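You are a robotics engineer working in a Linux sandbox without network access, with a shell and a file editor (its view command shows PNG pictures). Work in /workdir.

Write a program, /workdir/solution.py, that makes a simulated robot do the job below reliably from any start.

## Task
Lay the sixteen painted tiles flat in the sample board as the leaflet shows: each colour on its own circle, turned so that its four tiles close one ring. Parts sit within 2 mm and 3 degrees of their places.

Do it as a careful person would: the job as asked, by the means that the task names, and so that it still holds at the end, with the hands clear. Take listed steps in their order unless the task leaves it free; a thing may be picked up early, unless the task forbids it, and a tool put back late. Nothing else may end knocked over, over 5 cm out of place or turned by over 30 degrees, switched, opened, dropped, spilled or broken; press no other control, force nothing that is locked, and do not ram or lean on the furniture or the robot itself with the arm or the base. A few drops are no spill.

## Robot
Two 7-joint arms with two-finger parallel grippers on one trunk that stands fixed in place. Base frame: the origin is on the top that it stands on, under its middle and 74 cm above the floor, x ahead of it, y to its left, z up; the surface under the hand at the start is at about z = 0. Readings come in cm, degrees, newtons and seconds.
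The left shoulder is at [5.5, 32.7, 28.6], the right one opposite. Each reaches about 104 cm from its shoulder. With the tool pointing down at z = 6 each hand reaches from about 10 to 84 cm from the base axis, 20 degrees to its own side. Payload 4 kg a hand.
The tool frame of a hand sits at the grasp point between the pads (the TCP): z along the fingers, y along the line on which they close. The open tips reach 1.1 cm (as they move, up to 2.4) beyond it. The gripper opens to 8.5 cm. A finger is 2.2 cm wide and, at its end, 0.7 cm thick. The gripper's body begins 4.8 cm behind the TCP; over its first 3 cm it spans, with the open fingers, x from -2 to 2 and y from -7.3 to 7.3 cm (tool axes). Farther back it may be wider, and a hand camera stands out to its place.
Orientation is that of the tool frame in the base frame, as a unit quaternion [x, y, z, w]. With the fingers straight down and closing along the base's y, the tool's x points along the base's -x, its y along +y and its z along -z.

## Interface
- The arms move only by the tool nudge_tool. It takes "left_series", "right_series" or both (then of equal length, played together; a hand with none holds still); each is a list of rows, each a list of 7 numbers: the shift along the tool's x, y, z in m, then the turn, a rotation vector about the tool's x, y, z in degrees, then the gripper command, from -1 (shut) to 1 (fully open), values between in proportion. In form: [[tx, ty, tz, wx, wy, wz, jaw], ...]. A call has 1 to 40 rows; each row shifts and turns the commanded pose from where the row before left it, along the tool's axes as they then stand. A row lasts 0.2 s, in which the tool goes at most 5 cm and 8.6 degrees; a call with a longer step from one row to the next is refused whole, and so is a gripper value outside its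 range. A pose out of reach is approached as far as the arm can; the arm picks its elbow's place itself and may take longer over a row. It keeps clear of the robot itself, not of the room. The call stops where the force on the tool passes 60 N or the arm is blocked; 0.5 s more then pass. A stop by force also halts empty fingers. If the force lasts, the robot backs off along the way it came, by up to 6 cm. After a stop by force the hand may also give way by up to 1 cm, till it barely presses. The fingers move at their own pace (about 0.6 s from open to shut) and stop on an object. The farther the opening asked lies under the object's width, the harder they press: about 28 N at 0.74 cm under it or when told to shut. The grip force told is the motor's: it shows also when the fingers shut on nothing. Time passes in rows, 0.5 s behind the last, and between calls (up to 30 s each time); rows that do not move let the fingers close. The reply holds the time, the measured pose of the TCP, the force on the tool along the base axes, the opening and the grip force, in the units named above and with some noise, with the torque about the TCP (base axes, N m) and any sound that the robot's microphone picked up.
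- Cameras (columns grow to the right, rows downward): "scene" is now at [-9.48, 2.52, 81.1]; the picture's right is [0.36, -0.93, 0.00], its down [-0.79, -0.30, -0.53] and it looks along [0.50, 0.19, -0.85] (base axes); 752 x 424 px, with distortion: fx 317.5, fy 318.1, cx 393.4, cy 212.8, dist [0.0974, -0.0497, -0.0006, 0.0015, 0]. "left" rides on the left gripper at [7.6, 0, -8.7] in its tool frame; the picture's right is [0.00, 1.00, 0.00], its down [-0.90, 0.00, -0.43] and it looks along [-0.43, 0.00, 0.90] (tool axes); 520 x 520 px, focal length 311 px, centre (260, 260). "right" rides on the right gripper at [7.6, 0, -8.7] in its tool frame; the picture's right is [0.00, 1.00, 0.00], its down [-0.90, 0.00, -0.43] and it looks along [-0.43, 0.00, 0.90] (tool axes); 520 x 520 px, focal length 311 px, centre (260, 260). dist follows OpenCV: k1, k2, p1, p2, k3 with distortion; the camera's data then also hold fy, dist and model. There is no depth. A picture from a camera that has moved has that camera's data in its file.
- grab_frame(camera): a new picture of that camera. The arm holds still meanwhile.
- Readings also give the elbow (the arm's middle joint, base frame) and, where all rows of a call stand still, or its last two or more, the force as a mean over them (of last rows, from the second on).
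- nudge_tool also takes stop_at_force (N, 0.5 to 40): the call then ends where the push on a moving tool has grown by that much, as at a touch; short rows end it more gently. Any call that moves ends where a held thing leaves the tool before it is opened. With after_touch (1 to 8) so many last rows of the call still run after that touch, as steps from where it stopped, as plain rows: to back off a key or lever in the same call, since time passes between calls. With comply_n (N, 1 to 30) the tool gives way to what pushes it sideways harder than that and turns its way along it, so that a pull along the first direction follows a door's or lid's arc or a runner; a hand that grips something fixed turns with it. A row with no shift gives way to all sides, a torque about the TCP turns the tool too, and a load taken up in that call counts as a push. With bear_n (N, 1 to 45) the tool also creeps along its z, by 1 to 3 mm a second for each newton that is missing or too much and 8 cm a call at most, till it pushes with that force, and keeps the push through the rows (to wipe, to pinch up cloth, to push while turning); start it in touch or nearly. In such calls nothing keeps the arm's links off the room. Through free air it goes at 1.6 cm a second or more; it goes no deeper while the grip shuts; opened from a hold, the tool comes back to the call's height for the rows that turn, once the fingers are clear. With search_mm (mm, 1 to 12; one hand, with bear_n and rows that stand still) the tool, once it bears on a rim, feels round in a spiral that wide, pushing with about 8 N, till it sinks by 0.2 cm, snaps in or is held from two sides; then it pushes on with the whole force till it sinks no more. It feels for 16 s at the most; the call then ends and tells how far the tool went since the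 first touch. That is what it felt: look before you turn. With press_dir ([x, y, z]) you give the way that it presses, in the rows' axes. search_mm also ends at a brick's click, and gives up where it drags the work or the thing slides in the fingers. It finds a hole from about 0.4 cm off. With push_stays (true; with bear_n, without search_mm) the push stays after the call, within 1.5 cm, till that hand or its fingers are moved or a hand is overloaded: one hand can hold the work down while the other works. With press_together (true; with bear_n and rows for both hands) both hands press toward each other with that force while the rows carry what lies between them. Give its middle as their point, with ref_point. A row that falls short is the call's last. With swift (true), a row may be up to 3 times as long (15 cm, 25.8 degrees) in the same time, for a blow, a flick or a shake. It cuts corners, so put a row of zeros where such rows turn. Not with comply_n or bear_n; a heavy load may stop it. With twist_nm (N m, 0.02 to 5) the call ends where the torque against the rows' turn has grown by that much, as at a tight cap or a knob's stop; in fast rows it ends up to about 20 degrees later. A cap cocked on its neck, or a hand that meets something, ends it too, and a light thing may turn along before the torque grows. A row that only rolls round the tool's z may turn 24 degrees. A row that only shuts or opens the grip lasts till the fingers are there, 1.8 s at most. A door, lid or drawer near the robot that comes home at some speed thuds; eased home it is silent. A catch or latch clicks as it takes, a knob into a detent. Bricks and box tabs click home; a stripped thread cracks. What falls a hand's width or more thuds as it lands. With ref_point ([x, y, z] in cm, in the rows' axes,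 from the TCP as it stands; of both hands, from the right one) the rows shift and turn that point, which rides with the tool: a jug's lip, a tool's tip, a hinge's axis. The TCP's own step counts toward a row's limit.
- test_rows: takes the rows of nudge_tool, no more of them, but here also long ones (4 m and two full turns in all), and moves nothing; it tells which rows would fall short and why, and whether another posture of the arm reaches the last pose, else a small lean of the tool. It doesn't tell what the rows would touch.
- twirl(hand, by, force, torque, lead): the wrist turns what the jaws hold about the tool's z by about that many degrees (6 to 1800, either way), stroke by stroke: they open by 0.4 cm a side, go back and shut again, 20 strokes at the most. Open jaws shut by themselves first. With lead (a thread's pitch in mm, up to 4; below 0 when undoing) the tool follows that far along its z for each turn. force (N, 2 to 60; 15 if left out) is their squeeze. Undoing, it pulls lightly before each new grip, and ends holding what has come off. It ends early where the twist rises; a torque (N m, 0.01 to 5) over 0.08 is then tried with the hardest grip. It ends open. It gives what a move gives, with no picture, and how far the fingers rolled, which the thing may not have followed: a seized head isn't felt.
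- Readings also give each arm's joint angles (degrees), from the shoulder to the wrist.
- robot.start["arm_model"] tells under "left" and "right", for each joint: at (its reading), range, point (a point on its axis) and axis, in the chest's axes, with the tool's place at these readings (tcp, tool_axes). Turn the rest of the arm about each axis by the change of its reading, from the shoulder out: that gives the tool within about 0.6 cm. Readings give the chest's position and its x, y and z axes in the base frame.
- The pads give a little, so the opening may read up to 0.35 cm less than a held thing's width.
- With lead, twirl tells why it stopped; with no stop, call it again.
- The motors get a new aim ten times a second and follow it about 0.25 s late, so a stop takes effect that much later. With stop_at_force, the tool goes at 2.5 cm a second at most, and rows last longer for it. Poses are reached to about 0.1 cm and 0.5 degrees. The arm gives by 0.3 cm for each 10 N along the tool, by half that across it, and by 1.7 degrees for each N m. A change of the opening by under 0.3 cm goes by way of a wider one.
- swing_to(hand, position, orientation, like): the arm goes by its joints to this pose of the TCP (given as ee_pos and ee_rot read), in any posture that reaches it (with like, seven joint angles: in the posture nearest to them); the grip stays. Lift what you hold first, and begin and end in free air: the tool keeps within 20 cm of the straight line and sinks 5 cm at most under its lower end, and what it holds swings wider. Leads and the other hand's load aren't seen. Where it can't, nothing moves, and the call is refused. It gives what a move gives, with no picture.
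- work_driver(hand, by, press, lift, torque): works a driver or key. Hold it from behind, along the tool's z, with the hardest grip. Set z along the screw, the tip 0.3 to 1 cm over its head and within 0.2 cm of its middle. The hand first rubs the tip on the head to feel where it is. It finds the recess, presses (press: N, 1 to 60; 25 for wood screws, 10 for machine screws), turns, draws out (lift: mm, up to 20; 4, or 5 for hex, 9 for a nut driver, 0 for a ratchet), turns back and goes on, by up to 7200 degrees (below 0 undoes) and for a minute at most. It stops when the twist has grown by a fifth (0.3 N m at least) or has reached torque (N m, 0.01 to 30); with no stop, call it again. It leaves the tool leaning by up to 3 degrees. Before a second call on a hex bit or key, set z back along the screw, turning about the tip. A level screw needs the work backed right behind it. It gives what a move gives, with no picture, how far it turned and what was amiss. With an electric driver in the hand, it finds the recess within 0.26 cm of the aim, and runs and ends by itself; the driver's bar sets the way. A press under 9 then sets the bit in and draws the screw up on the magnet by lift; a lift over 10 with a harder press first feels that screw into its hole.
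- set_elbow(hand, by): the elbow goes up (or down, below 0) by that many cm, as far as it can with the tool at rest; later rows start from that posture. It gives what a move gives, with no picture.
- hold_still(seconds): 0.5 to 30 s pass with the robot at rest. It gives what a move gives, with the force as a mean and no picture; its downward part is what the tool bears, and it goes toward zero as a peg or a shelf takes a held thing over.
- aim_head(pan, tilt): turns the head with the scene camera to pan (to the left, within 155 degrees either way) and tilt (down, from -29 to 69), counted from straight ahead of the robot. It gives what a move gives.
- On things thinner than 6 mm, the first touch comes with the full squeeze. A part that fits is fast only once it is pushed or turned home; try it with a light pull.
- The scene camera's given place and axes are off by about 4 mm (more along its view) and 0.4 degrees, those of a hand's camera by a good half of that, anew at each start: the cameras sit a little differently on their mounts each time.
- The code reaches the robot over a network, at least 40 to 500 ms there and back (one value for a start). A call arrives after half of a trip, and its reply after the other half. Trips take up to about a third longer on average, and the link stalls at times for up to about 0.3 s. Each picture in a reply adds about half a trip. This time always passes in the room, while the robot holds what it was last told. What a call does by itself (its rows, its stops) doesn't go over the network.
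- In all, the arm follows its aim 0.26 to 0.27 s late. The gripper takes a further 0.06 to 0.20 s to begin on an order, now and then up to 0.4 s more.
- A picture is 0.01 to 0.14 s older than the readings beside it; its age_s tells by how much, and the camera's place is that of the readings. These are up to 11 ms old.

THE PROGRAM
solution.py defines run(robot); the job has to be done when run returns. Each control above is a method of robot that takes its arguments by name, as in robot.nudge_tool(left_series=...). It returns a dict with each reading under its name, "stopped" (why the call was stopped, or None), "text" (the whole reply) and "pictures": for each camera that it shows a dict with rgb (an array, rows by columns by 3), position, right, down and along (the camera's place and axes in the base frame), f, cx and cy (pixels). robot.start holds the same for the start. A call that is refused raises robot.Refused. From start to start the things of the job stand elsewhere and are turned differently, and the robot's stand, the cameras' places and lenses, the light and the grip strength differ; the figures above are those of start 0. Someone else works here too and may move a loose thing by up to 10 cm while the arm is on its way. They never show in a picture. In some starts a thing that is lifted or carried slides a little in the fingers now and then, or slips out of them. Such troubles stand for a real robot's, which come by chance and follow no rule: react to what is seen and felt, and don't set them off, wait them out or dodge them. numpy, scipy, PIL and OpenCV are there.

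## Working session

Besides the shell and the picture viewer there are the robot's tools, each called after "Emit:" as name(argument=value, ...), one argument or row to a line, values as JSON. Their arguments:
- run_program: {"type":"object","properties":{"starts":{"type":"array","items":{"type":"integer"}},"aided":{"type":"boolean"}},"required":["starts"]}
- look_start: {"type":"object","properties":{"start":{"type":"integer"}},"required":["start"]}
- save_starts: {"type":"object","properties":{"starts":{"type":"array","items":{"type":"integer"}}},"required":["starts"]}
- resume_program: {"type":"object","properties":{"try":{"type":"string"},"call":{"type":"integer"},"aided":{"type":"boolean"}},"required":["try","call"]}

Start 0 reads:
clock: 0.0
left_ee_pos: [37.37, 33.51, 24.44]
left_ee_rot: [0.001, 1.0, 0.0, 0.001]
left_contact_force: [-0.2, 0.0, -0.7]
left_ft_torque: [-0.02, 0.03, 0.01]
left_grip_width: 8.5
left_gripper_force: 0.1
left_joint angles: [-117.9, -31.0, -84.3, 112.1, -32.2, 74.0, -135.6]
left_elbow: [15.36, 12.54, 64.22]
right_ee_pos: [42.75, -17.0, 33.85]
right_ee_rot: [0.001, 1.0, 0.0, 0.0]
right_contact_force: [0.7, 0.9, 0.0]
right_ft_torque: [0.0, 0.0, 0.01]
right_grip_width: 8.52
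right_gripper_force: 0.0
right_joint angles: [-9.9, 17.4, -45.4, 85.5, 12.4, 82.3, 144.1]
right_elbow: [17.72, -35.82, 69.01]
chest position: [0.0, -0.01, 28.6]
chest axes: [[1.0, -0.0004, 0.0], [0.0004, 1.0, 0.0], [0.0, 0.0, 1.0]]
head pan, tilt: [21.1, 57.8]
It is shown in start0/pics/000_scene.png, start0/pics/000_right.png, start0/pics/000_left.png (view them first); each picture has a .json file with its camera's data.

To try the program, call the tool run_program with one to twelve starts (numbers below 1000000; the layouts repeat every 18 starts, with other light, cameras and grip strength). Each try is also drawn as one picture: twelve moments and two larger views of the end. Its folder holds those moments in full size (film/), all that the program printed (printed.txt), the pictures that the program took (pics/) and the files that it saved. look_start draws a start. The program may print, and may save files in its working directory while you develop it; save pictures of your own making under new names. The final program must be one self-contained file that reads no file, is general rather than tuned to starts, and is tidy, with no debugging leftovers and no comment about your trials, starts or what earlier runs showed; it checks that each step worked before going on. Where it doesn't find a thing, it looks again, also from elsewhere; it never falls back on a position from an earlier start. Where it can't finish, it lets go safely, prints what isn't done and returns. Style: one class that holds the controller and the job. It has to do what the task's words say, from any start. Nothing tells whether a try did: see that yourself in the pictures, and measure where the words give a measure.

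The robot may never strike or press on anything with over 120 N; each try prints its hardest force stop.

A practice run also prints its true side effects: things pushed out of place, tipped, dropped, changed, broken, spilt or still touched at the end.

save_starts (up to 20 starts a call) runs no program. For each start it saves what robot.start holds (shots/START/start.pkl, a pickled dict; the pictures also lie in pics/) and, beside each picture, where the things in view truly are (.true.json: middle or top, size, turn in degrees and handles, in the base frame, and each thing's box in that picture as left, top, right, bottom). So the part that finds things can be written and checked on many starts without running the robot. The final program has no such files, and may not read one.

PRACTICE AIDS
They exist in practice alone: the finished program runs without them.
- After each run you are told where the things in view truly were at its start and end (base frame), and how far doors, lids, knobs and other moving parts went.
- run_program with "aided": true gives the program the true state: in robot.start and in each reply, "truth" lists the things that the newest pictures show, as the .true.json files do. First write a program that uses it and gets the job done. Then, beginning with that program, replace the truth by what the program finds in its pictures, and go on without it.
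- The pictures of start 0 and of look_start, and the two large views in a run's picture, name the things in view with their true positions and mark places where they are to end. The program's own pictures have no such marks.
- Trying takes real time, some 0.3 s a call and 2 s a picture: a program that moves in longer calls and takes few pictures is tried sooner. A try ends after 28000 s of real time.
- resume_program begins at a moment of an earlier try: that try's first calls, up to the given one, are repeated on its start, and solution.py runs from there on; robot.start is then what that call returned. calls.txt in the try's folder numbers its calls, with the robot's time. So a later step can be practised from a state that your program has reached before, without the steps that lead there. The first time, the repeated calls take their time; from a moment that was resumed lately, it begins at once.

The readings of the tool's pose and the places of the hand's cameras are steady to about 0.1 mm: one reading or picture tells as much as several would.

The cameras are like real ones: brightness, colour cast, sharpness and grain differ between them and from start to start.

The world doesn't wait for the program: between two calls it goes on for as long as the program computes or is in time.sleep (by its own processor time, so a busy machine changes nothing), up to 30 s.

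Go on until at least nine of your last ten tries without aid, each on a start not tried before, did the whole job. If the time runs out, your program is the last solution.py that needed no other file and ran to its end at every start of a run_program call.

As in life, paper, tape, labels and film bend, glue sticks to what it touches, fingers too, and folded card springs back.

```bash
cd /workdir; ls -laR . | head -50; cat start0/pics/*.json; nproc; free -g; python3 -c "import cv2, scipy, numpy; print(cv2.__version__, scipy.__version__, numpy.__version__)"
```

```text
.:
total 16
drwxr-xr-x  4 agent agent 4096 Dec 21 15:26 .
drwxr-xr-x 22 root  root  4096 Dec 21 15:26 ..
drwxr-xr-x  2 agent agent 4096 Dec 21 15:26 pics
drwxr-xr-x  3 agent agent 4096 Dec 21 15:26 start0

./pics:
total 8
drwxr-xr-x 2 agent agent 4096 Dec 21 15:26 .
drwxr-xr-x 4 agent agent 4096 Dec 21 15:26 ..

./start0:
total 12
drwxr-xr-x 3 agent agent 4096 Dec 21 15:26 .
drwxr-xr-x 4 agent agent 4096 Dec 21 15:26 ..
drwxr-xr-x 2 agent agent 4096 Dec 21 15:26 pics

./start0/pics:
total 1084
drwxr-xr-x 2 agent agent   4096 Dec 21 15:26 .
drwxr-xr-x 3 agent agent   4096 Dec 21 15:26 ..
-rw-r--r-- 1 agent agent    193 Jan  1  1970 000_left.json
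-rw-r--r-- 1 agent agent 337250 Jan  1  1970 000_left.png
-rw-r--r-- 1 agent agent    195 Jan  1  1970 000_right.json
-rw-r--r-- 1 agent agent 356434 Jan  1  1970 000_right.png
-rw-r--r-- 1 agent agent    272 Jan  1  1970 000_scene.json
-rw-r--r-- 1 agent agent 387007 Jan  1  1970 000_scene.png
{"position": [29.79, 33.46, 33.07], "right": [0.0013, 1.0, -0.0006], "down": [0.9028, -0.0009, 0.4302], "along": [0.4302, -0.001, -0.9028], "f": 310.6, "cx": 260.0, "cy": 260.0, "age_s": 0.121}{"position": [35.17, -16.92, 42.57], "right": [0.0014, 1.0, -0.0001], "down": [0.9032, -0.0012, 0.4291], "along": [0.4291, -0.0007, -0.9032], "f": 310.6, "cx": 260.0, "cy": 260.0, "age_s": 0.125}{"position": [-9.48, 2.52, 81.1], "right": [0.3591, -0.9333, 0.0], "down": [-0.7894, -0.3038, -0.5335], "along": [0.4979, 0.1916, -0.8458], "f": 317.5, "cx": 393.4, "cy": 212.8, "fy": 318.1, "dist": [0.0974, -0.0497, -0.0006, 0.0015, 0], "model": "radial", "age_s": 0.133}2
               total        used        free      shared  buff/cache   available
Mem:               3           0           3           0           0           3
Swap:              0           0           0
4.12.0 1.16.1 2.3.5
```

View /workdir/start0/pics/000_scene.png

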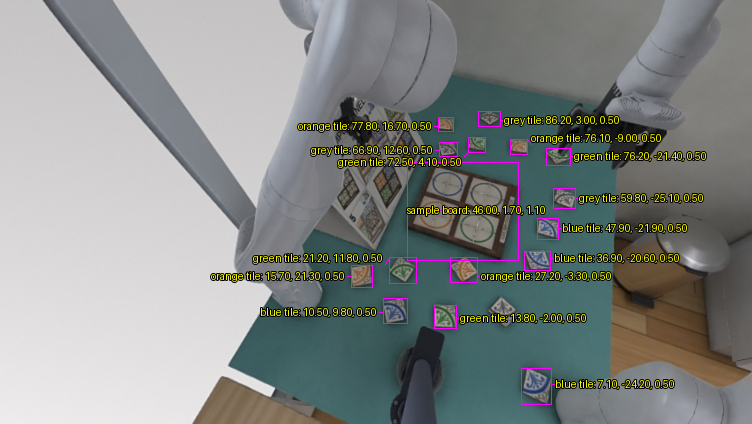

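View /workdir/start0/pics/000_right.png

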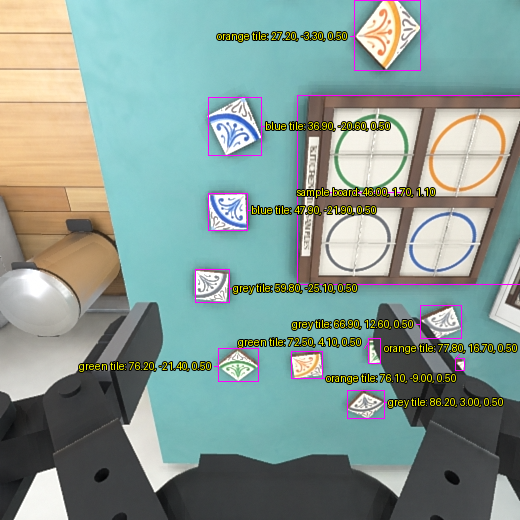

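View /workdir/start0/pics/000_left.png

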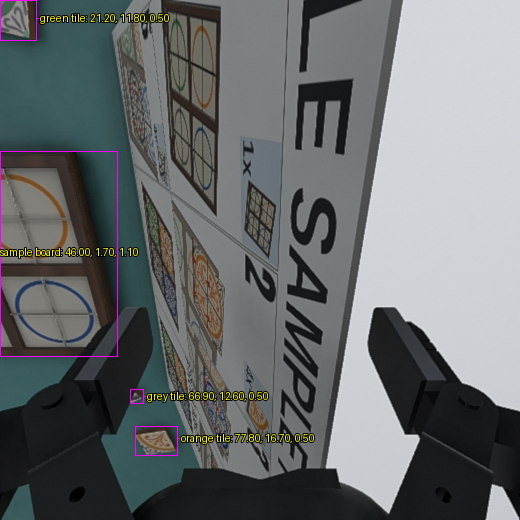

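Emit:
save_starts(
  starts=[0,1,2,3,4,5,6,7,8,9,10,11,12,13,14,15,16,17],
)

```text
shots/0: start.pkl, pics/000_scene.true.json, pics/000_right.true.json, pics/000_left.true.json
shots/1: start.pkl, pics/000_scene.true.json, pics/000_right.true.json, pics/000_left.true.json
shots/2: start.pkl, pics/000_scene.true.json, pics/000_right.true.json, pics/000_left.true.json
shots/3: start.pkl, pics/000_scene.true.json, pics/000_right.true.json, pics/000_left.true.json
shots/4: start.pkl, pics/000_scene.true.json, pics/000_right.true.json, pics/000_left.true.json
shots/5: start.pkl, pics/000_scene.true.json, pics/000_right.true.json, pics/000_left.true.json
shots/6: start.pkl, pics/000_scene.true.json, pics/000_right.true.json, pics/000_left.true.json
shots/7: start.pkl, pics/000_scene.true.json, pics/000_right.true.json, pics/000_left.true.json
shots/8: start.pkl, pics/000_scene.true.json, pics/000_right.true.json, pics/000_left.true.json
shots/9: start.pkl, pics/000_scene.true.json, pics/000_right.true.json, pics/000_left.true.json
shots/10: start.pkl, pics/000_scene.true.json, pics/000_right.true.json, pics/000_left.true.json
shots/11: start.pkl, pics/000_scene.true.json, pics/000_right.true.json, pics/000_left.true.json
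shots/12: start.pkl, pics/000_scene.true.json, pics/000_right.true.json, pics/000_left.true.json
shots/13: start.pkl, pics/000_scene.true.json, pics/000_right.true.json, pics/000_left.true.json
shots/14: start.pkl, pics/000_scene.true.json, pics/000_right.true.json, pics/000_left.true.json
shots/15: start.pkl, pics/000_scene.true.json, pics/000_right.true.json, pics/000_left.true.json
shots/16: start.pkl, pics/000_scene.true.json, pics/000_right.true.json, pics/000_left.true.json
shots/17: start.pkl, pics/000_scene.true.json, pics/000_right.true.json, pics/000_left.true.json
```

Emit:
look_start(
  start=1,
)

```text
clock: 0.0
left_ee_pos: [40.5, 21.8, 32.97]
left_ee_rot: [0.001, 1.0, 0.0, 0.001]
left_contact_force: [0.5, -0.4, 0.2]
left_ft_torque: [-0.02, -0.03, 0.0]
left_grip_width: 8.53
left_gripper_force: 0.0
left_joint angles: [-106.8, -38.2, -77.3, 92.8, -37.3, 95.4, -151.4]
left_elbow: [12.73, 7.31, 61.19]
right_ee_pos: [44.36, -12.15, 24.85]
right_ee_rot: [0.001, 1.0, 0.0, 0.001]
right_contact_force: [-0.6, 0.2, -1.1]
right_ft_torque: [0.03, -0.01, -0.02]
right_grip_width: 8.52
right_gripper_force: 0.0
right_joint angles: [5.9, 23.8, -32.4, 91.6, 13.5, 68.4, 138.9]
right_elbow: [22.84, -31.8, 67.04]
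chest position: [0.0, -0.02, 28.57]
chest axes: [[1.0, -0.0004, 0.0], [0.0004, 1.0, 0.0], [0.0, 0.0, 1.0]]
head pan, tilt: [-15.0, 64.6]
pictures: runs/002_start1/pics/000_scene.png, runs/002_start1/pics/000_right.png, runs/002_start1/pics/000_left.png
```

```bash
cd /workdir; ls -R shots/0; cat shots/0/pics/000_scene.true.json; echo; python3 -c "
import pickle
s=pickle.load(open('shots/0/start.pkl','rb'))
for k,v in s.items():
    if k=='pictures':
        for c,p in v.items(): print(c,{a:(b if a!='rgb' else b.shape) for a,b in p.items()})
    else: print(k,repr(v))
"
```

```text
shots/0:
pics
start.pkl

shots/0/pics:
000_left.json
000_left.png
000_left.true.json
000_right.json
000_right.png
000_right.true.json
000_scene.json
000_scene.png
000_scene.true.json
{"time_s": 0.0, "things": [{"name": "sample board", "centre": [46.0, 1.7, 1.1], "size": [25.2, 26.8, 2.2], "yaw": 0.0, "tilt": 0, "foot_top_z": [0.0, 2.2], "box": [407, 162, 518, 260]}, {"name": "orange tile", "centre": [76.1, -9.0, 0.5], "size": [5.0, 5.0, 0.9], "yaw": 9.0, "tilt": 0, "foot_top_z": [0.0, 0.9], "box": [510, 139, 527, 154]}, {"name": "orange tile", "centre": [27.2, -3.3, 0.5], "size": [5.0, 5.0, 0.9], "yaw": 52.0, "tilt": 0, "foot_top_z": [0.0, 0.9], "box": [450, 257, 477, 282]}, {"name": "orange tile", "centre": [15.7, 21.3, 0.5], "size": [5.0, 5.0, 0.9], "yaw": -149.0, "tilt": 0, "foot_top_z": [0.0, 0.9], "box": [351, 265, 372, 287]}, {"name": "orange tile", "centre": [77.8, 16.7, 0.5], "size": [5.0, 5.0, 0.9], "yaw": -78.0, "tilt": 0, "foot_top_z": [0.0, 0.9], "box": [438, 117, 453, 131]}, {"name": "blue tile", "centre": [10.5, 9.8, 0.5], "size": [5.0, 5.0, 0.9], "yaw": -58.0, "tilt": 0, "foot_top_z": [0.0, 0.9], "box": [383, 298, 407, 323]}, {"name": "blue tile", "centre": [36.9, -20.6, 0.5],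 "size": [5.0, 5.0, 0.9], "yaw": 115.0, "tilt": 0, "foot_top_z": [0.0, 0.9], "box": [524, 251, 550, 270]}, {"name": "blue tile", "centre": [7.1, -24.2, 0.5], "size": [5.0, 5.0, 0.9], "yaw": 177.0, "tilt": 0, "foot_top_z": [0.0, 0.9], "box": [521, 368, 551, 404]}, {"name": "blue tile", "centre": [47.9, -21.9, 0.5], "size": [5.0, 5.0, 0.9], "yaw": -89.0, "tilt": 0, "foot_top_z": [0.0, 0.9], "box": [537, 218, 558, 239]}, {"name": "green tile", "centre": [72.5, 4.1, 0.5], "size": [5.0, 5.0, 0.9], "yaw": 98.0, "tilt": 0, "foot_top_z": [0.0, 0.9], "box": [468, 137, 485, 152]}, {"name": "green tile", "centre": [21.2, 11.8, 0.5], "size": [5.0, 5.0, 0.9], "yaw": -12.0, "tilt": 0, "foot_top_z": [0.0, 0.9], "box": [389, 257, 416, 283]}, {"name": "green tile", "centre": [13.8, -2.0, 0.5], "size": [5.0, 5.0, 0.9], "yaw": -71.0, "tilt": 0, "foot_top_z": [0.0, 0.9], "box": [434, 305, 456, 328]}, {"name": "green tile", "centre": [76.2, -21.4, 0.5], "size": [5.0, 5.0, 0.9], "yaw": 135.0, "tilt": 0, "foot_top_z": [0.0, 0.9], "box": [546, 148, 570, 165]}, {"name": "grey tile", "centre": [59.8, -25.1, 0.5], "size": [5.0, 5.0, 0.9], "yaw": -6.0, "tilt": 0, "foot_top_z": [0.0, 0.9], "box": [553, 188, 575, 208]}, {"name": "grey tile", "centre": [86.2, 3.0, 0.5], "size": [5.0, 5.0, 0.9], "yaw": -29.0, "tilt": 0, "foot_top_z": [0.0, 0.9], "box": [478, 111, 500, 126]}, {"name": "grey tile", "centre": [66.9, 12.6, 0.5], "size": [5.0, 5.0, 0.9], "yaw": -59.0, "tilt": 0, "foot_top_z": [0.0, 0.9], "box": [439, 142, 457, 156]}]}
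stopped None
text 'clock: 0.0\nleft_ee_pos: [37.37, 33.51, 24.44]\nleft_ee_rot: [0.001, 1.0, 0.0, 0.001]\nleft_contact_force: [-0.2, 0.0, -0.7]\nleft_ft_torque: [-0.02, 0.03, 0.01]\nleft_grip_width: 8.5\nleft_gripper_force: 0.1\nleft_joint angles: [-117.9, -31.0, -84.3, 112.1, -32.2, 74.0, -135.6]\nleft_elbow: [15.36, 12.54, 64.22]\nright_ee_pos: [42.75, -17.0, 33.85]\nright_ee_rot: [0.001, 1.0, 0.0, 0.0]\nright_contact_force: [0.7, 0.9, 0.0]\nright_ft_torque: [0.0, 0.0, 0.01]\nright_grip_width: 8.52\nright_gripper_force: 0.0\nright_joint angles: [-9.9, 17.4, -45.4, 85.5, 12.4, 82.3, 144.1]\nright_elbow: [17.72, -35.82, 69.01]\nchest position: [0.0, -0.01, 28.6]\nchest axes: [[1.0, -0.0004, 0.0], [0.0004, 1.0, 0.0], [0.0, 0.0, 1.0]]\nhead pan, tilt: [21.1, 57.8]'
clock 0.0
left_ee_pos [37.37, 33.51, 24.44]
left_ee_rot [0.001, 1.0, 0.0, 0.001]
left_contact_force [-0.2, 0.0, -0.7]
left_ft_torque [-0.02, 0.03, 0.01]
left_grip_width 8.5
left_gripper_force 0.1
left_joint angles [-117.9, -31.0, -84.3, 112.1, -32.2, 74.0, -135.6]
left_elbow [15.36, 12.54, 64.22]
right_ee_pos [42.75, -17.0, 33.85]
right_ee_rot [0.001, 1.0, 0.0, 0.0]
right_contact_force [0.7, 0.9, 0.0]
right_ft_torque [0.0, 0.0, 0.01]
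right_grip_width 8.52
right_gripper_force 0.0
right_joint angles [-9.9, 17.4, -45.4, 85.5, 12.4, 82.3, 144.1]
right_elbow [17.72, -35.82, 69.01]
chest position [0.0, -0.01, 28.6]
chest axes [[1.0, -0.0004, 0.0], [0.0004, 1.0, 0.0], [0.0, 0.0, 1.0]]
head pan, tilt [21.1, 57.8]
scene {'position': array([-9.48,  2.52, 81.1 ]), 'right': array([ 0.3591, -0.9333,  0.    ]), 'down': array([-0.7894, -0.3038, -0.5335]), 'along': array([ 0.4979,  0.1916, -0.8458]), 'f': 317.5, 'cx': 393.4, 'cy': 212.8, 'fy': 318.1, 'dist': array([ 0.0974, -0.0497, -0.0006,  0.0015,  0.    ]), 'model': 'radial', 'age_s': 0.133, 'rgb': (424, 752, 3)}
right {'position': array([ 35.17, -16.92,  42.57]), 'right': array([ 1.4e-03,  1.0e+00, -1.0e-04]), 'down': array([ 0.9032, -0.0012,  0.4291]), 'along': array([ 4.291e-01, -7.000e-04, -9.032e-01]), 'f': 310.6, 'cx': 260.0, 'cy': 260.0, 'age_s': 0.125, 'rgb': (520, 520, 3)}
left {'position': array([29.79, 33.46, 33.07]), 'right': array([ 1.3e-03,  1.0e+00, -6.0e-04]), 'down': array([ 9.028e-01, -9.000e-04,  4.302e-01]), 'along': array([ 0.4302, -0.001 , -0.9028]), 'f': 310.6, 'cx': 260.0, 'cy': 260.0, 'age_s': 0.121, 'rgb': (520, 520, 3)}
arm_model {'left': {'at': [-117.87, -30.96, -84.26, 112.07, -32.21, 74.01, -135.6], 'range': [[-175.0, 175.0], [-126.0, 126.0], [-175.0, 175.0], [2.0, 145.0], [-175.0, 175.0], [-117.0, 117.0], [-175.0, 175.0]], 'point': [[6.0, 33.0, -12.83], [5.52, 32.75, 0.0], [10.02, 22.88, 18.04], [15.39, 12.86, 35.76], [30.03, 26.43, 29.71], [37.33, 33.53, 26.8], [37.36, 33.53, 10.06]], 'axis': [[0.0, 0.0, -1.0], [-0.884, -0.4675, 0.0], [0.2405, -0.4548, 0.8575], [-0.4874, 0.7074, 0.5119], [0.6875, 0.6723, -0.2745], [-0.6993, 0.7148, -0.0007], [0.0012, 0.0002, -1.0]], 'slides': [False, False, False, False, False, False, False], 'tcp':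 [37.38, 33.53, -4.15], 'tool_axes': [[-1.0, 0.0005, -0.0012], [0.0005, 1.0, 0.0002], [0.0012, 0.0002, -1.0]]}, 'right': {'at': [-9.89, 17.42, -45.44, 85.46, 12.43, 82.27, 144.07], 'range': [[-175.0, 175.0], [-126.0, 126.0], [-175.0, 175.0], [2.0, 145.0], [-175.0, 175.0], [-117.0, 117.0], [-175.0, 175.0]], 'point': [[6.0, -33.0, -12.83], [5.91, -33.53, 0.0], [12.0, -35.24, 20.08], [17.86, -35.81, 40.29], [34.24, -23.18, 37.63], [42.73, -17.01, 36.21], [42.73, -16.99, 19.47]], 'axis': [[0.0, 0.0, 1.0], [0.1717, 0.9852, 0.0], [-0.295, 0.0514, -0.9541], [-0.5493, 0.8079, 0.2133], [-0.8027, -0.5811, 0.1339], [-0.5864, 0.81, 0.0001], [-0.0004, -0.0004, 1.0]], 'slides': [False, False, False, False, False, False, False], 'tcp': [42.73, -16.98, 5.26], 'tool_axes': [[-1.0, 0.0006, -0.0004], [0.0006, 1.0, 0.0004], [0.0004, 0.0004, -1.0]]}}
```

View /workdir/runs/002_start1/pics/000_scene.png

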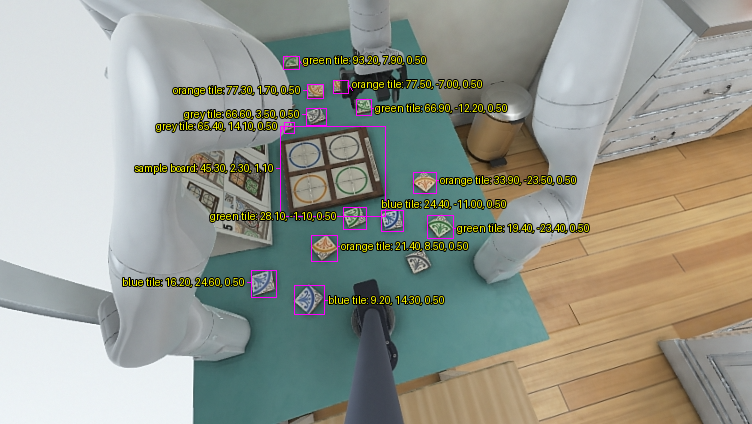

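View /workdir/runs/002_start1/pics/000_right.png

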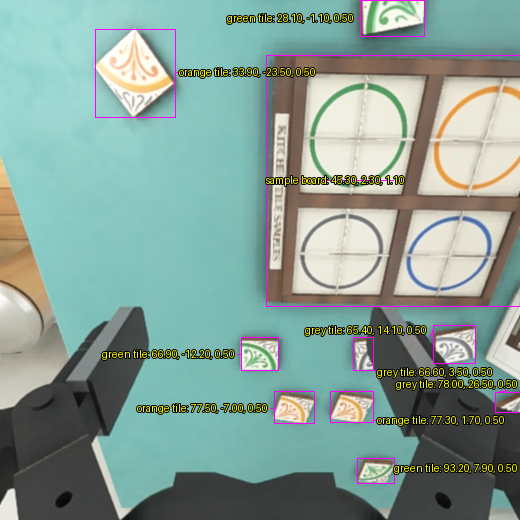

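```bash
cd /workdir; cat > /tmp/a.py <<'E'
import json,pickle,numpy as np,cv2
ims=[]
for s in range(18):
    th={}
    for c in ('scene','left','right'):
        for t in json.load(open(f'shots/{s}/pics/000_{c}.true.json'))['things']:
            th[(t['name'],tuple(t['centre']))]=t
    print('start',s,len(th))
    for k,t in sorted(th.items()):
        if 'tile' not in k[0]: print('   ',t)
    print('   ',' '.join(f"{k[0][:3]}({k[1][0]:.0f},{k[1][1]:.0f})" for k in sorted(th) if 'tile' in k[0]), set(tuple(t['size']) for t in th.values()))
    st=pickle.load(open(f'shots/{s}/start.pkl','rb'))
    print('   ',st['left_ee_pos'],st['right_ee_pos'],st['head pan, tilt'],st['chest position'],st['pictures']['scene']['position'],st['pictures']['scene']['f'],st['pictures']['left']['f'], st['pictures']['left']['rgb'].shape)
    ims.append(st['pictures']['scene']['rgb'][:,:,::-1])
for k in range(3):
    cv2.imwrite(f'/tmp/m{k}.png',np.vstack([np.hstack(ims[k*6+2*i:k*6+2*i+2]) for i in range(3)]))
E
python3 /tmp/a.py
```

```text
start 0 16
    {'name': 'sample board', 'centre': [46.0, 1.7, 1.1], 'size': [25.2, 26.8, 2.2], 'yaw': 0.0, 'tilt': 0, 'foot_top_z': [0.0, 2.2], 'box': [297, 95, 520, 284]}
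    blu(7,-24) blu(10,10) blu(37,-21) blu(48,-22) gre(14,-2) gre(21,12) gre(72,4) gre(76,-21) gre(60,-25) gre(67,13) gre(86,3) ora(16,21) ora(27,-3) ora(76,-9) ora(78,17) {(5.0, 5.0, 0.9), (25.2, 26.8, 2.2)}
    [37.37, 33.51, 24.44] [42.75, -17.0, 33.85] [21.1, 57.8] [0.0, -0.01, 28.6] [-9.48  2.52 81.1 ] 317.5 310.6 (520, 520, 3)
start 1 16
    {'name': 'sample board', 'centre': [45.3, 2.3, 1.1], 'size': [25.2, 26.8, 2.2], 'yaw': -1.0, 'tilt': 0, 'foot_top_z': [0.0, 2.2], 'box': [266, 55, 520, 306]}
    blu(9,14) blu(16,25) blu(24,-11) blu(74,13) gre(19,-23) gre(28,-1) gre(67,-12) gre(93,8) gre(65,14) gre(67,4) gre(78,26) ora(21,8) ora(34,-24) ora(77,2) ora(78,-7) {(5.0, 5.0, 0.9), (25.2, 26.8, 2.2)}
    [40.5, 21.8, 32.97] [44.36, -12.15, 24.85] [-15.0, 64.6] [0.0, -0.02, 28.57] [-10.04  -1.6   80.31] 312.9 310.6 (520, 520, 3)
start 2 16
    {'name': 'leaflet', 'centre': [60.7, 11.3, 13.3], 'size': [42.0, 19.3, 26.5], 'yaw': -91.0, 'tilt': 0, 'foot_top_z': [0.0, 26.5], 'box': [147, 262, 520, 520]}
    {'name': 'sample board', 'centre': [28.6, 15.4, 1.1], 'size': [25.2, 26.8, 2.2], 'yaw': -87.0, 'tilt': 0, 'foot_top_z': [0.0, 2.2], 'box': [272, 0, 514, 213]}
    blu(44,50) blu(52,-20) gre(3,-15) gre(24,44) gre(39,-17) gre(44,34) gre(16,38) gre(20,-33) gre(22,-15) gre(40,-7) ora(21,-5) ora(27,33) ora(30,-5) ora(34,50) {(5.0, 5.0, 0.9), (25.2, 26.8, 2.2), (42.0, 19.3, 26.5)}
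    [44.49, 46.88, 30.76] [37.61, 0.9, 34.36] [17.7, 67.8] [0.01, 0.01, 28.59] [-10.51   1.75  79.98] 343.1 310.6 (520, 520, 3)
start 3 16
    {'name': 'sample board', 'centre': [47.7, 3.6, 1.1], 'size': [25.2, 26.8, 2.2], 'yaw': 1.0, 'tilt': 0, 'foot_top_z': [0.0, 2.2], 'box': [394, 54, 520, 294]}
    blu(15,16) blu(24,-31) blu(25,-15) blu(75,24) gre(10,-1) gre(28,3) gre(67,-4) gre(72,8) gre(59,-20) gre(76,-4) gre(86,11) ora(25,-6) ora(36,-19) ora(45,-18) ora(92,-18) {(5.0, 5.0, 0.9), (25.2, 26.8, 2.2)}
    [49.9, 33.54, 24.4] [47.31, -26.69, 26.74] [-8.7, 57.8] [0.01, 0.02, 28.57] [-9.1  -1.05 81.09] 352.7 310.6 (520, 520, 3)
start 4 16
    {'name': 'sample board', 'centre': [45.8, 2.7, 1.1], 'size': [25.2, 26.8, 2.2], 'yaw': 4.0, 'tilt': 0, 'foot_top_z': [0.0, 2.2], 'box': [313, 87, 520, 309]}
    blu(14,20) blu(19,12) blu(32,-28) blu(86,13) gre(19,-8) gre(27,13) gre(70,12) gre(95,4) gre(45,-18) gre(58,-23) gre(71,-17) ora(27,-1) ora(33,-18) ora(69,2) ora(76,-27) {(5.0, 5.0, 0.9), (25.2, 26.8, 2.2)}
    [36.38, 25.76, 39.03] [42.64, -17.17, 28.47] [10.2, 58.0] [-0.02, 0.01, 28.59] [-9.15  1.23 81.06] 309.3 310.6 (520, 520, 3)
start 5 16
    {'name': 'sample board', 'centre': [46.2, 4.1, 1.1], 'size': [25.2, 26.8, 2.2], 'yaw': 1.0, 'tilt': 0, 'foot_top_z': [0.0, 2.2], 'box': [360, 24, 520, 254]}
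    blu(20,14) blu(20,-0) blu(22,-14) blu(86,-11) gre(8,17) gre(28,15) gre(55,-17) gre(70,9) gre(54,-27) gre(73,20) gre(86,12) ora(32,-28) ora(42,-21) ora(67,-7) ora(67,-25) {(5.0, 5.0, 0.9), (25.2, 26.8, 2.2)}
    [37.39, 33.51, 24.43] [49.14, -23.24, 31.7] [-15.2, 57.5] [-0.01, 0.01, 28.58] [-9.23 -1.83 81.12] 312.7 310.6 (520, 520, 3)
start 6 16
    {'name': 'sample board', 'centre': [44.3, 5.1, 1.1], 'size': [25.2, 26.8, 2.2], 'yaw': -3.0, 'tilt': 0, 'foot_top_z': [0.0, 2.2], 'box': [362, 0, 520, 243]}
    blu(25,-5) blu(32,-14) blu(34,-20) blu(77,12) gre(24,17) gre(48,-21) gre(59,-24) gre(89,-3) gre(63,-7) gre(68,8) gre(73,-19) ora(11,-1) ora(12,11) ora(72,-7) ora(80,4) {(5.0, 5.0, 0.9), (25.2, 26.8, 2.2)}
    [49.91, 33.52, 28.77] [49.88, -21.61, 28.78] [2.3, 58.1] [-0.0, 0.01, 28.58] [-9.07  0.28 81.05] 347.3 310.6 (520, 520, 3)
start 7 16
    {'name': 'sample board', 'centre': [45.7, 2.0, 1.1], 'size': [25.2, 26.8, 2.2], 'yaw': -1.0, 'tilt': 0, 'foot_top_z': [0.0, 2.2], 'box': [445, 16, 520, 265]}
    blu(6,-17) blu(9,10) blu(42,-23) blu(80,12) gre(27,3) gre(34,-16) gre(64,-10) gre(66,-18) gre(67,9) gre(73,-8) gre(90,2) ora(14,1) ora(26,-16) ora(52,-18) ora(83,-6) {(5.0, 5.0, 0.9), (25.2, 26.8, 2.2)}
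    [36.41, 25.76, 39.06] [49.9, -33.55, 24.42] [1.8, 59.9] [0.01, 0.0, 28.59] [-9.26  0.21 80.84] 329.8 310.6 (520, 520, 3)
start 8 16
    {'name': 'sample board', 'centre': [44.5, 2.1, 1.1], 'size': [25.2, 26.8, 2.2], 'yaw': 0.0, 'tilt': 0, 'foot_top_z': [0.0, 2.2], 'box': [363, 6, 520, 253]}
    blu(8,-18) blu(20,19) blu(24,-3) blu(85,15) gre(8,8) gre(24,11) gre(76,17) gre(78,-2) gre(54,-20) gre(68,-2) gre(75,-13) ora(33,-18) ora(36,-28) ora(74,8) ora(86,-14) {(5.0, 5.0, 0.9), (25.2, 26.8, 2.2)}
    [36.41, 25.75, 39.05] [48.42, -24.72, 29.09] [-0.6, 59.6] [-0.01, 0.01, 28.57] [-9.230e+00 -8.000e-02  8.088e+01] 328.7 310.6 (520, 520, 3)
start 9 16
    {'name': 'sample board', 'centre': [51.0, 1.7, 1.1], 'size': [25.2, 26.8, 2.2], 'yaw': 0.0, 'tilt': 0, 'foot_top_z': [0.0, 2.2], 'box': [297, 144, 520, 328]}
    blu(10,-5) blu(15,8) blu(31,5) blu(58,-24) gre(33,13) gre(36,-17) gre(75,23) gre(96,5) gre(70,-17) gre(71,5) gre(72,-7) ora(20,-4) ora(30,-6) ora(83,-2) ora(96,-18) {(5.0, 5.0, 0.9), (25.2, 26.8, 2.2)}
    [53.37, 32.92, 24.14] [42.61, -17.27, 30.49] [1.1, 58.7] [-0.01, -0.01, 28.59] [-9.12  0.14 80.98] 307.3 310.6 (520, 520, 3)
start 10 16
    {'name': 'sample board', 'centre': [46.9, 1.0, 1.1], 'size': [25.2, 26.8, 2.2], 'yaw': 0.0, 'tilt': 0, 'foot_top_z': [0.0, 2.2], 'box': [356, 47, 520, 267]}
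    blu(20,-17) blu(25,14) blu(30,-19) blu(54,-22) gre(11,-6) gre(17,9) gre(66,12) gre(72,-23) gre(69,4) gre(80,-16) gre(80,17) ora(17,23) ora(28,-2) ora(68,-7) ora(94,1) {(5.0, 5.0, 0.9), (25.2, 26.8, 2.2)}
    [36.41, 25.75, 39.04] [47.61, -26.24, 31.66] [-6.9, 58.6] [0.0, -0.0, 28.58] [-9.16 -0.82 80.99] 346.5 310.6 (520, 520, 3)
start 11 16
    {'name': 'sample board', 'centre': [45.2, 1.6, 1.1], 'size': [25.2, 26.8, 2.2], 'yaw': -4.0, 'tilt': 0, 'foot_top_z': [0.0, 2.2], 'box': [378, 25, 520, 278]}
    blu(24,9) blu(27,-19) blu(27,-6) blu(51,-20) gre(14,3) gre(15,15) gre(70,13) gre(92,6) gre(72,-13) gre(73,-4) gre(80,11) ora(6,-21) ora(15,-22) ora(63,-26) ora(63,2) {(5.0, 5.0, 0.9), (25.2, 26.8, 2.2)}
    [36.41, 25.75, 39.05] [46.79, -27.7, 27.71] [-8.7, 58.8] [-0.0, 0.01, 28.59] [-9.22 -1.03 80.97] 327.0 310.6 (520, 520, 3)
start 12 16
    {'name': 'sample board', 'centre': [47.9, 5.1, 1.1], 'size': [25.2, 26.8, 2.2], 'yaw': 1.0, 'tilt': 0, 'foot_top_z': [0.0, 2.2], 'box': [404, 82, 520, 285]}
    blu(20,-22) blu(25,3) blu(25,11) blu(81,24) gre(12,22) gre(12,7) gre(74,-23) gre(77,-14) gre(61,-23) gre(68,-7) gre(87,0) ora(10,-0) ora(15,-8) ora(55,-15) ora(73,7) {(5.0, 5.0, 0.9), (25.2, 26.8, 2.2)}
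    [36.42, 25.76, 39.05] [45.84, -29.17, 31.83] [3.6, 61.2] [0.01, -0.01, 28.58] [-9.42  0.42 80.69] 334.1 310.6 (520, 520, 3)
start 13 16
    {'name': 'sample board', 'centre': [46.8, -3.8, 1.1], 'size': [25.2, 26.8, 2.2], 'yaw': 93.0, 'tilt': 0, 'foot_top_z': [0.0, 2.2], 'box': [286, 103, 499, 301]}
    blu(20,-24) blu(27,-11) blu(38,15) blu(82,20) gre(14,25) gre(27,10) gre(66,6) gre(71,15) gre(48,16) gre(67,-6) gre(75,-0) ora(10,-6) ora(20,2) ora(68,-22) ora(87,-4) {(5.0, 5.0, 0.9), (25.2, 26.8, 2.2)}
    [37.4, 33.5, 24.42] [41.28, -20.31, 34.43] [3.4, 59.3] [-0.0, 0.01, 28.57] [-9.2   0.41 80.92] 339.2 310.6 (520, 520, 3)
start 14 16
    {'name': 'sample board', 'centre': [46.2, 3.0, 1.1], 'size': [25.2, 26.8, 2.2], 'yaw': -3.0, 'tilt': 0, 'foot_top_z': [0.0, 2.2], 'box': [357, 15, 520, 260]}
    blu(23,-22) blu(24,-6) blu(40,-17) blu(83,-4) gre(23,16) gre(28,3) gre(67,5) gre(75,9) gre(61,-17) gre(66,13) gre(93,-14) ora(12,5) ora(14,14) ora(51,-20) ora(80,-20) {(5.0, 5.0, 0.9), (25.2, 26.8, 2.2)}
    [36.41, 25.77, 39.04] [48.75, -24.03, 30.12] [6.3, 60.7] [0.0, -0.01, 28.59] [-9.4   0.74 80.74] 326.9 310.6 (520, 520, 3)
start 15 16
    {'name': 'sample board', 'centre': [24.1, 13.2, 1.1], 'size': [25.2, 26.8, 2.2], 'yaw': -96.0, 'tilt': 0, 'foot_top_z': [0.0, 2.2], 'box': [259, 0, 520, 202]}
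    blu(27,45) blu(28,-34) blu(40,35) gre(2,-22) gre(11,58) gre(29,-19) gre(36,53) gre(14,-7) gre(18,32) gre(31,-6) gre(46,-9) ora(31,33) ora(36,46) ora(43,8) ora(45,-20) {(5.0, 5.0, 0.9), (25.2, 26.8, 2.2)}
    [41.3, 35.37, 33.59] [37.62, -0.48, 25.43] [16.3, 62.5] [0.0, 0.01, 28.58] [-9.83  1.8  80.54] 305.9 310.6 (520, 520, 3)
start 16 16
    {'name': 'sample board', 'centre': [46.0, 1.7, 1.1], 'size': [25.2, 26.8, 2.2], 'yaw': 0.0, 'tilt': 0, 'foot_top_z': [0.0, 2.2], 'box': [335, 4, 520, 256]}
    blu(15,-6) blu(22,22) blu(42,-20) blu(69,13) gre(10,5) gre(25,12) gre(69,0) gre(76,23) gre(51,-22) gre(69,-10) gre(94,-6) ora(23,2) ora(26,-6) ora(82,-16) ora(88,2) {(5.0, 5.0, 0.9), (25.2, 26.8, 2.2)}
    [36.4, 25.77, 39.03] [49.9, -21.6, 28.74] [5.3, 59.0] [0.01, -0.01, 28.58] [-9.19  0.63 80.95] 308.5 310.6 (520, 520, 3)
start 17 16
    {'name': 'sample board', 'centre': [43.4, 3.0, 1.1], 'size': [25.2, 26.8, 2.2], 'yaw': 3.0, 'tilt': 0, 'foot_top_z': [0.0, 2.2], 'box': [357, 0, 520, 239]}
    blu(1,-18) blu(21,-8) blu(31,-23) blu(94,6) gre(16,21) gre(23,10) gre(62,13) gre(76,14) gre(60,-15) gre(64,-3) gre(82,-18) ora(9,8) ora(11,-2) ora(67,-17) ora(74,-7) {(5.0, 5.0, 0.9), (25.2, 26.8, 2.2)}
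    [36.42, 25.75, 39.02] [49.8, -21.83, 29.01] [-17.9, 61.3] [-0.01, 0.0, 28.6] [-9.75 -2.02 80.68] 307.5 310.6 (520, 520, 3)
```

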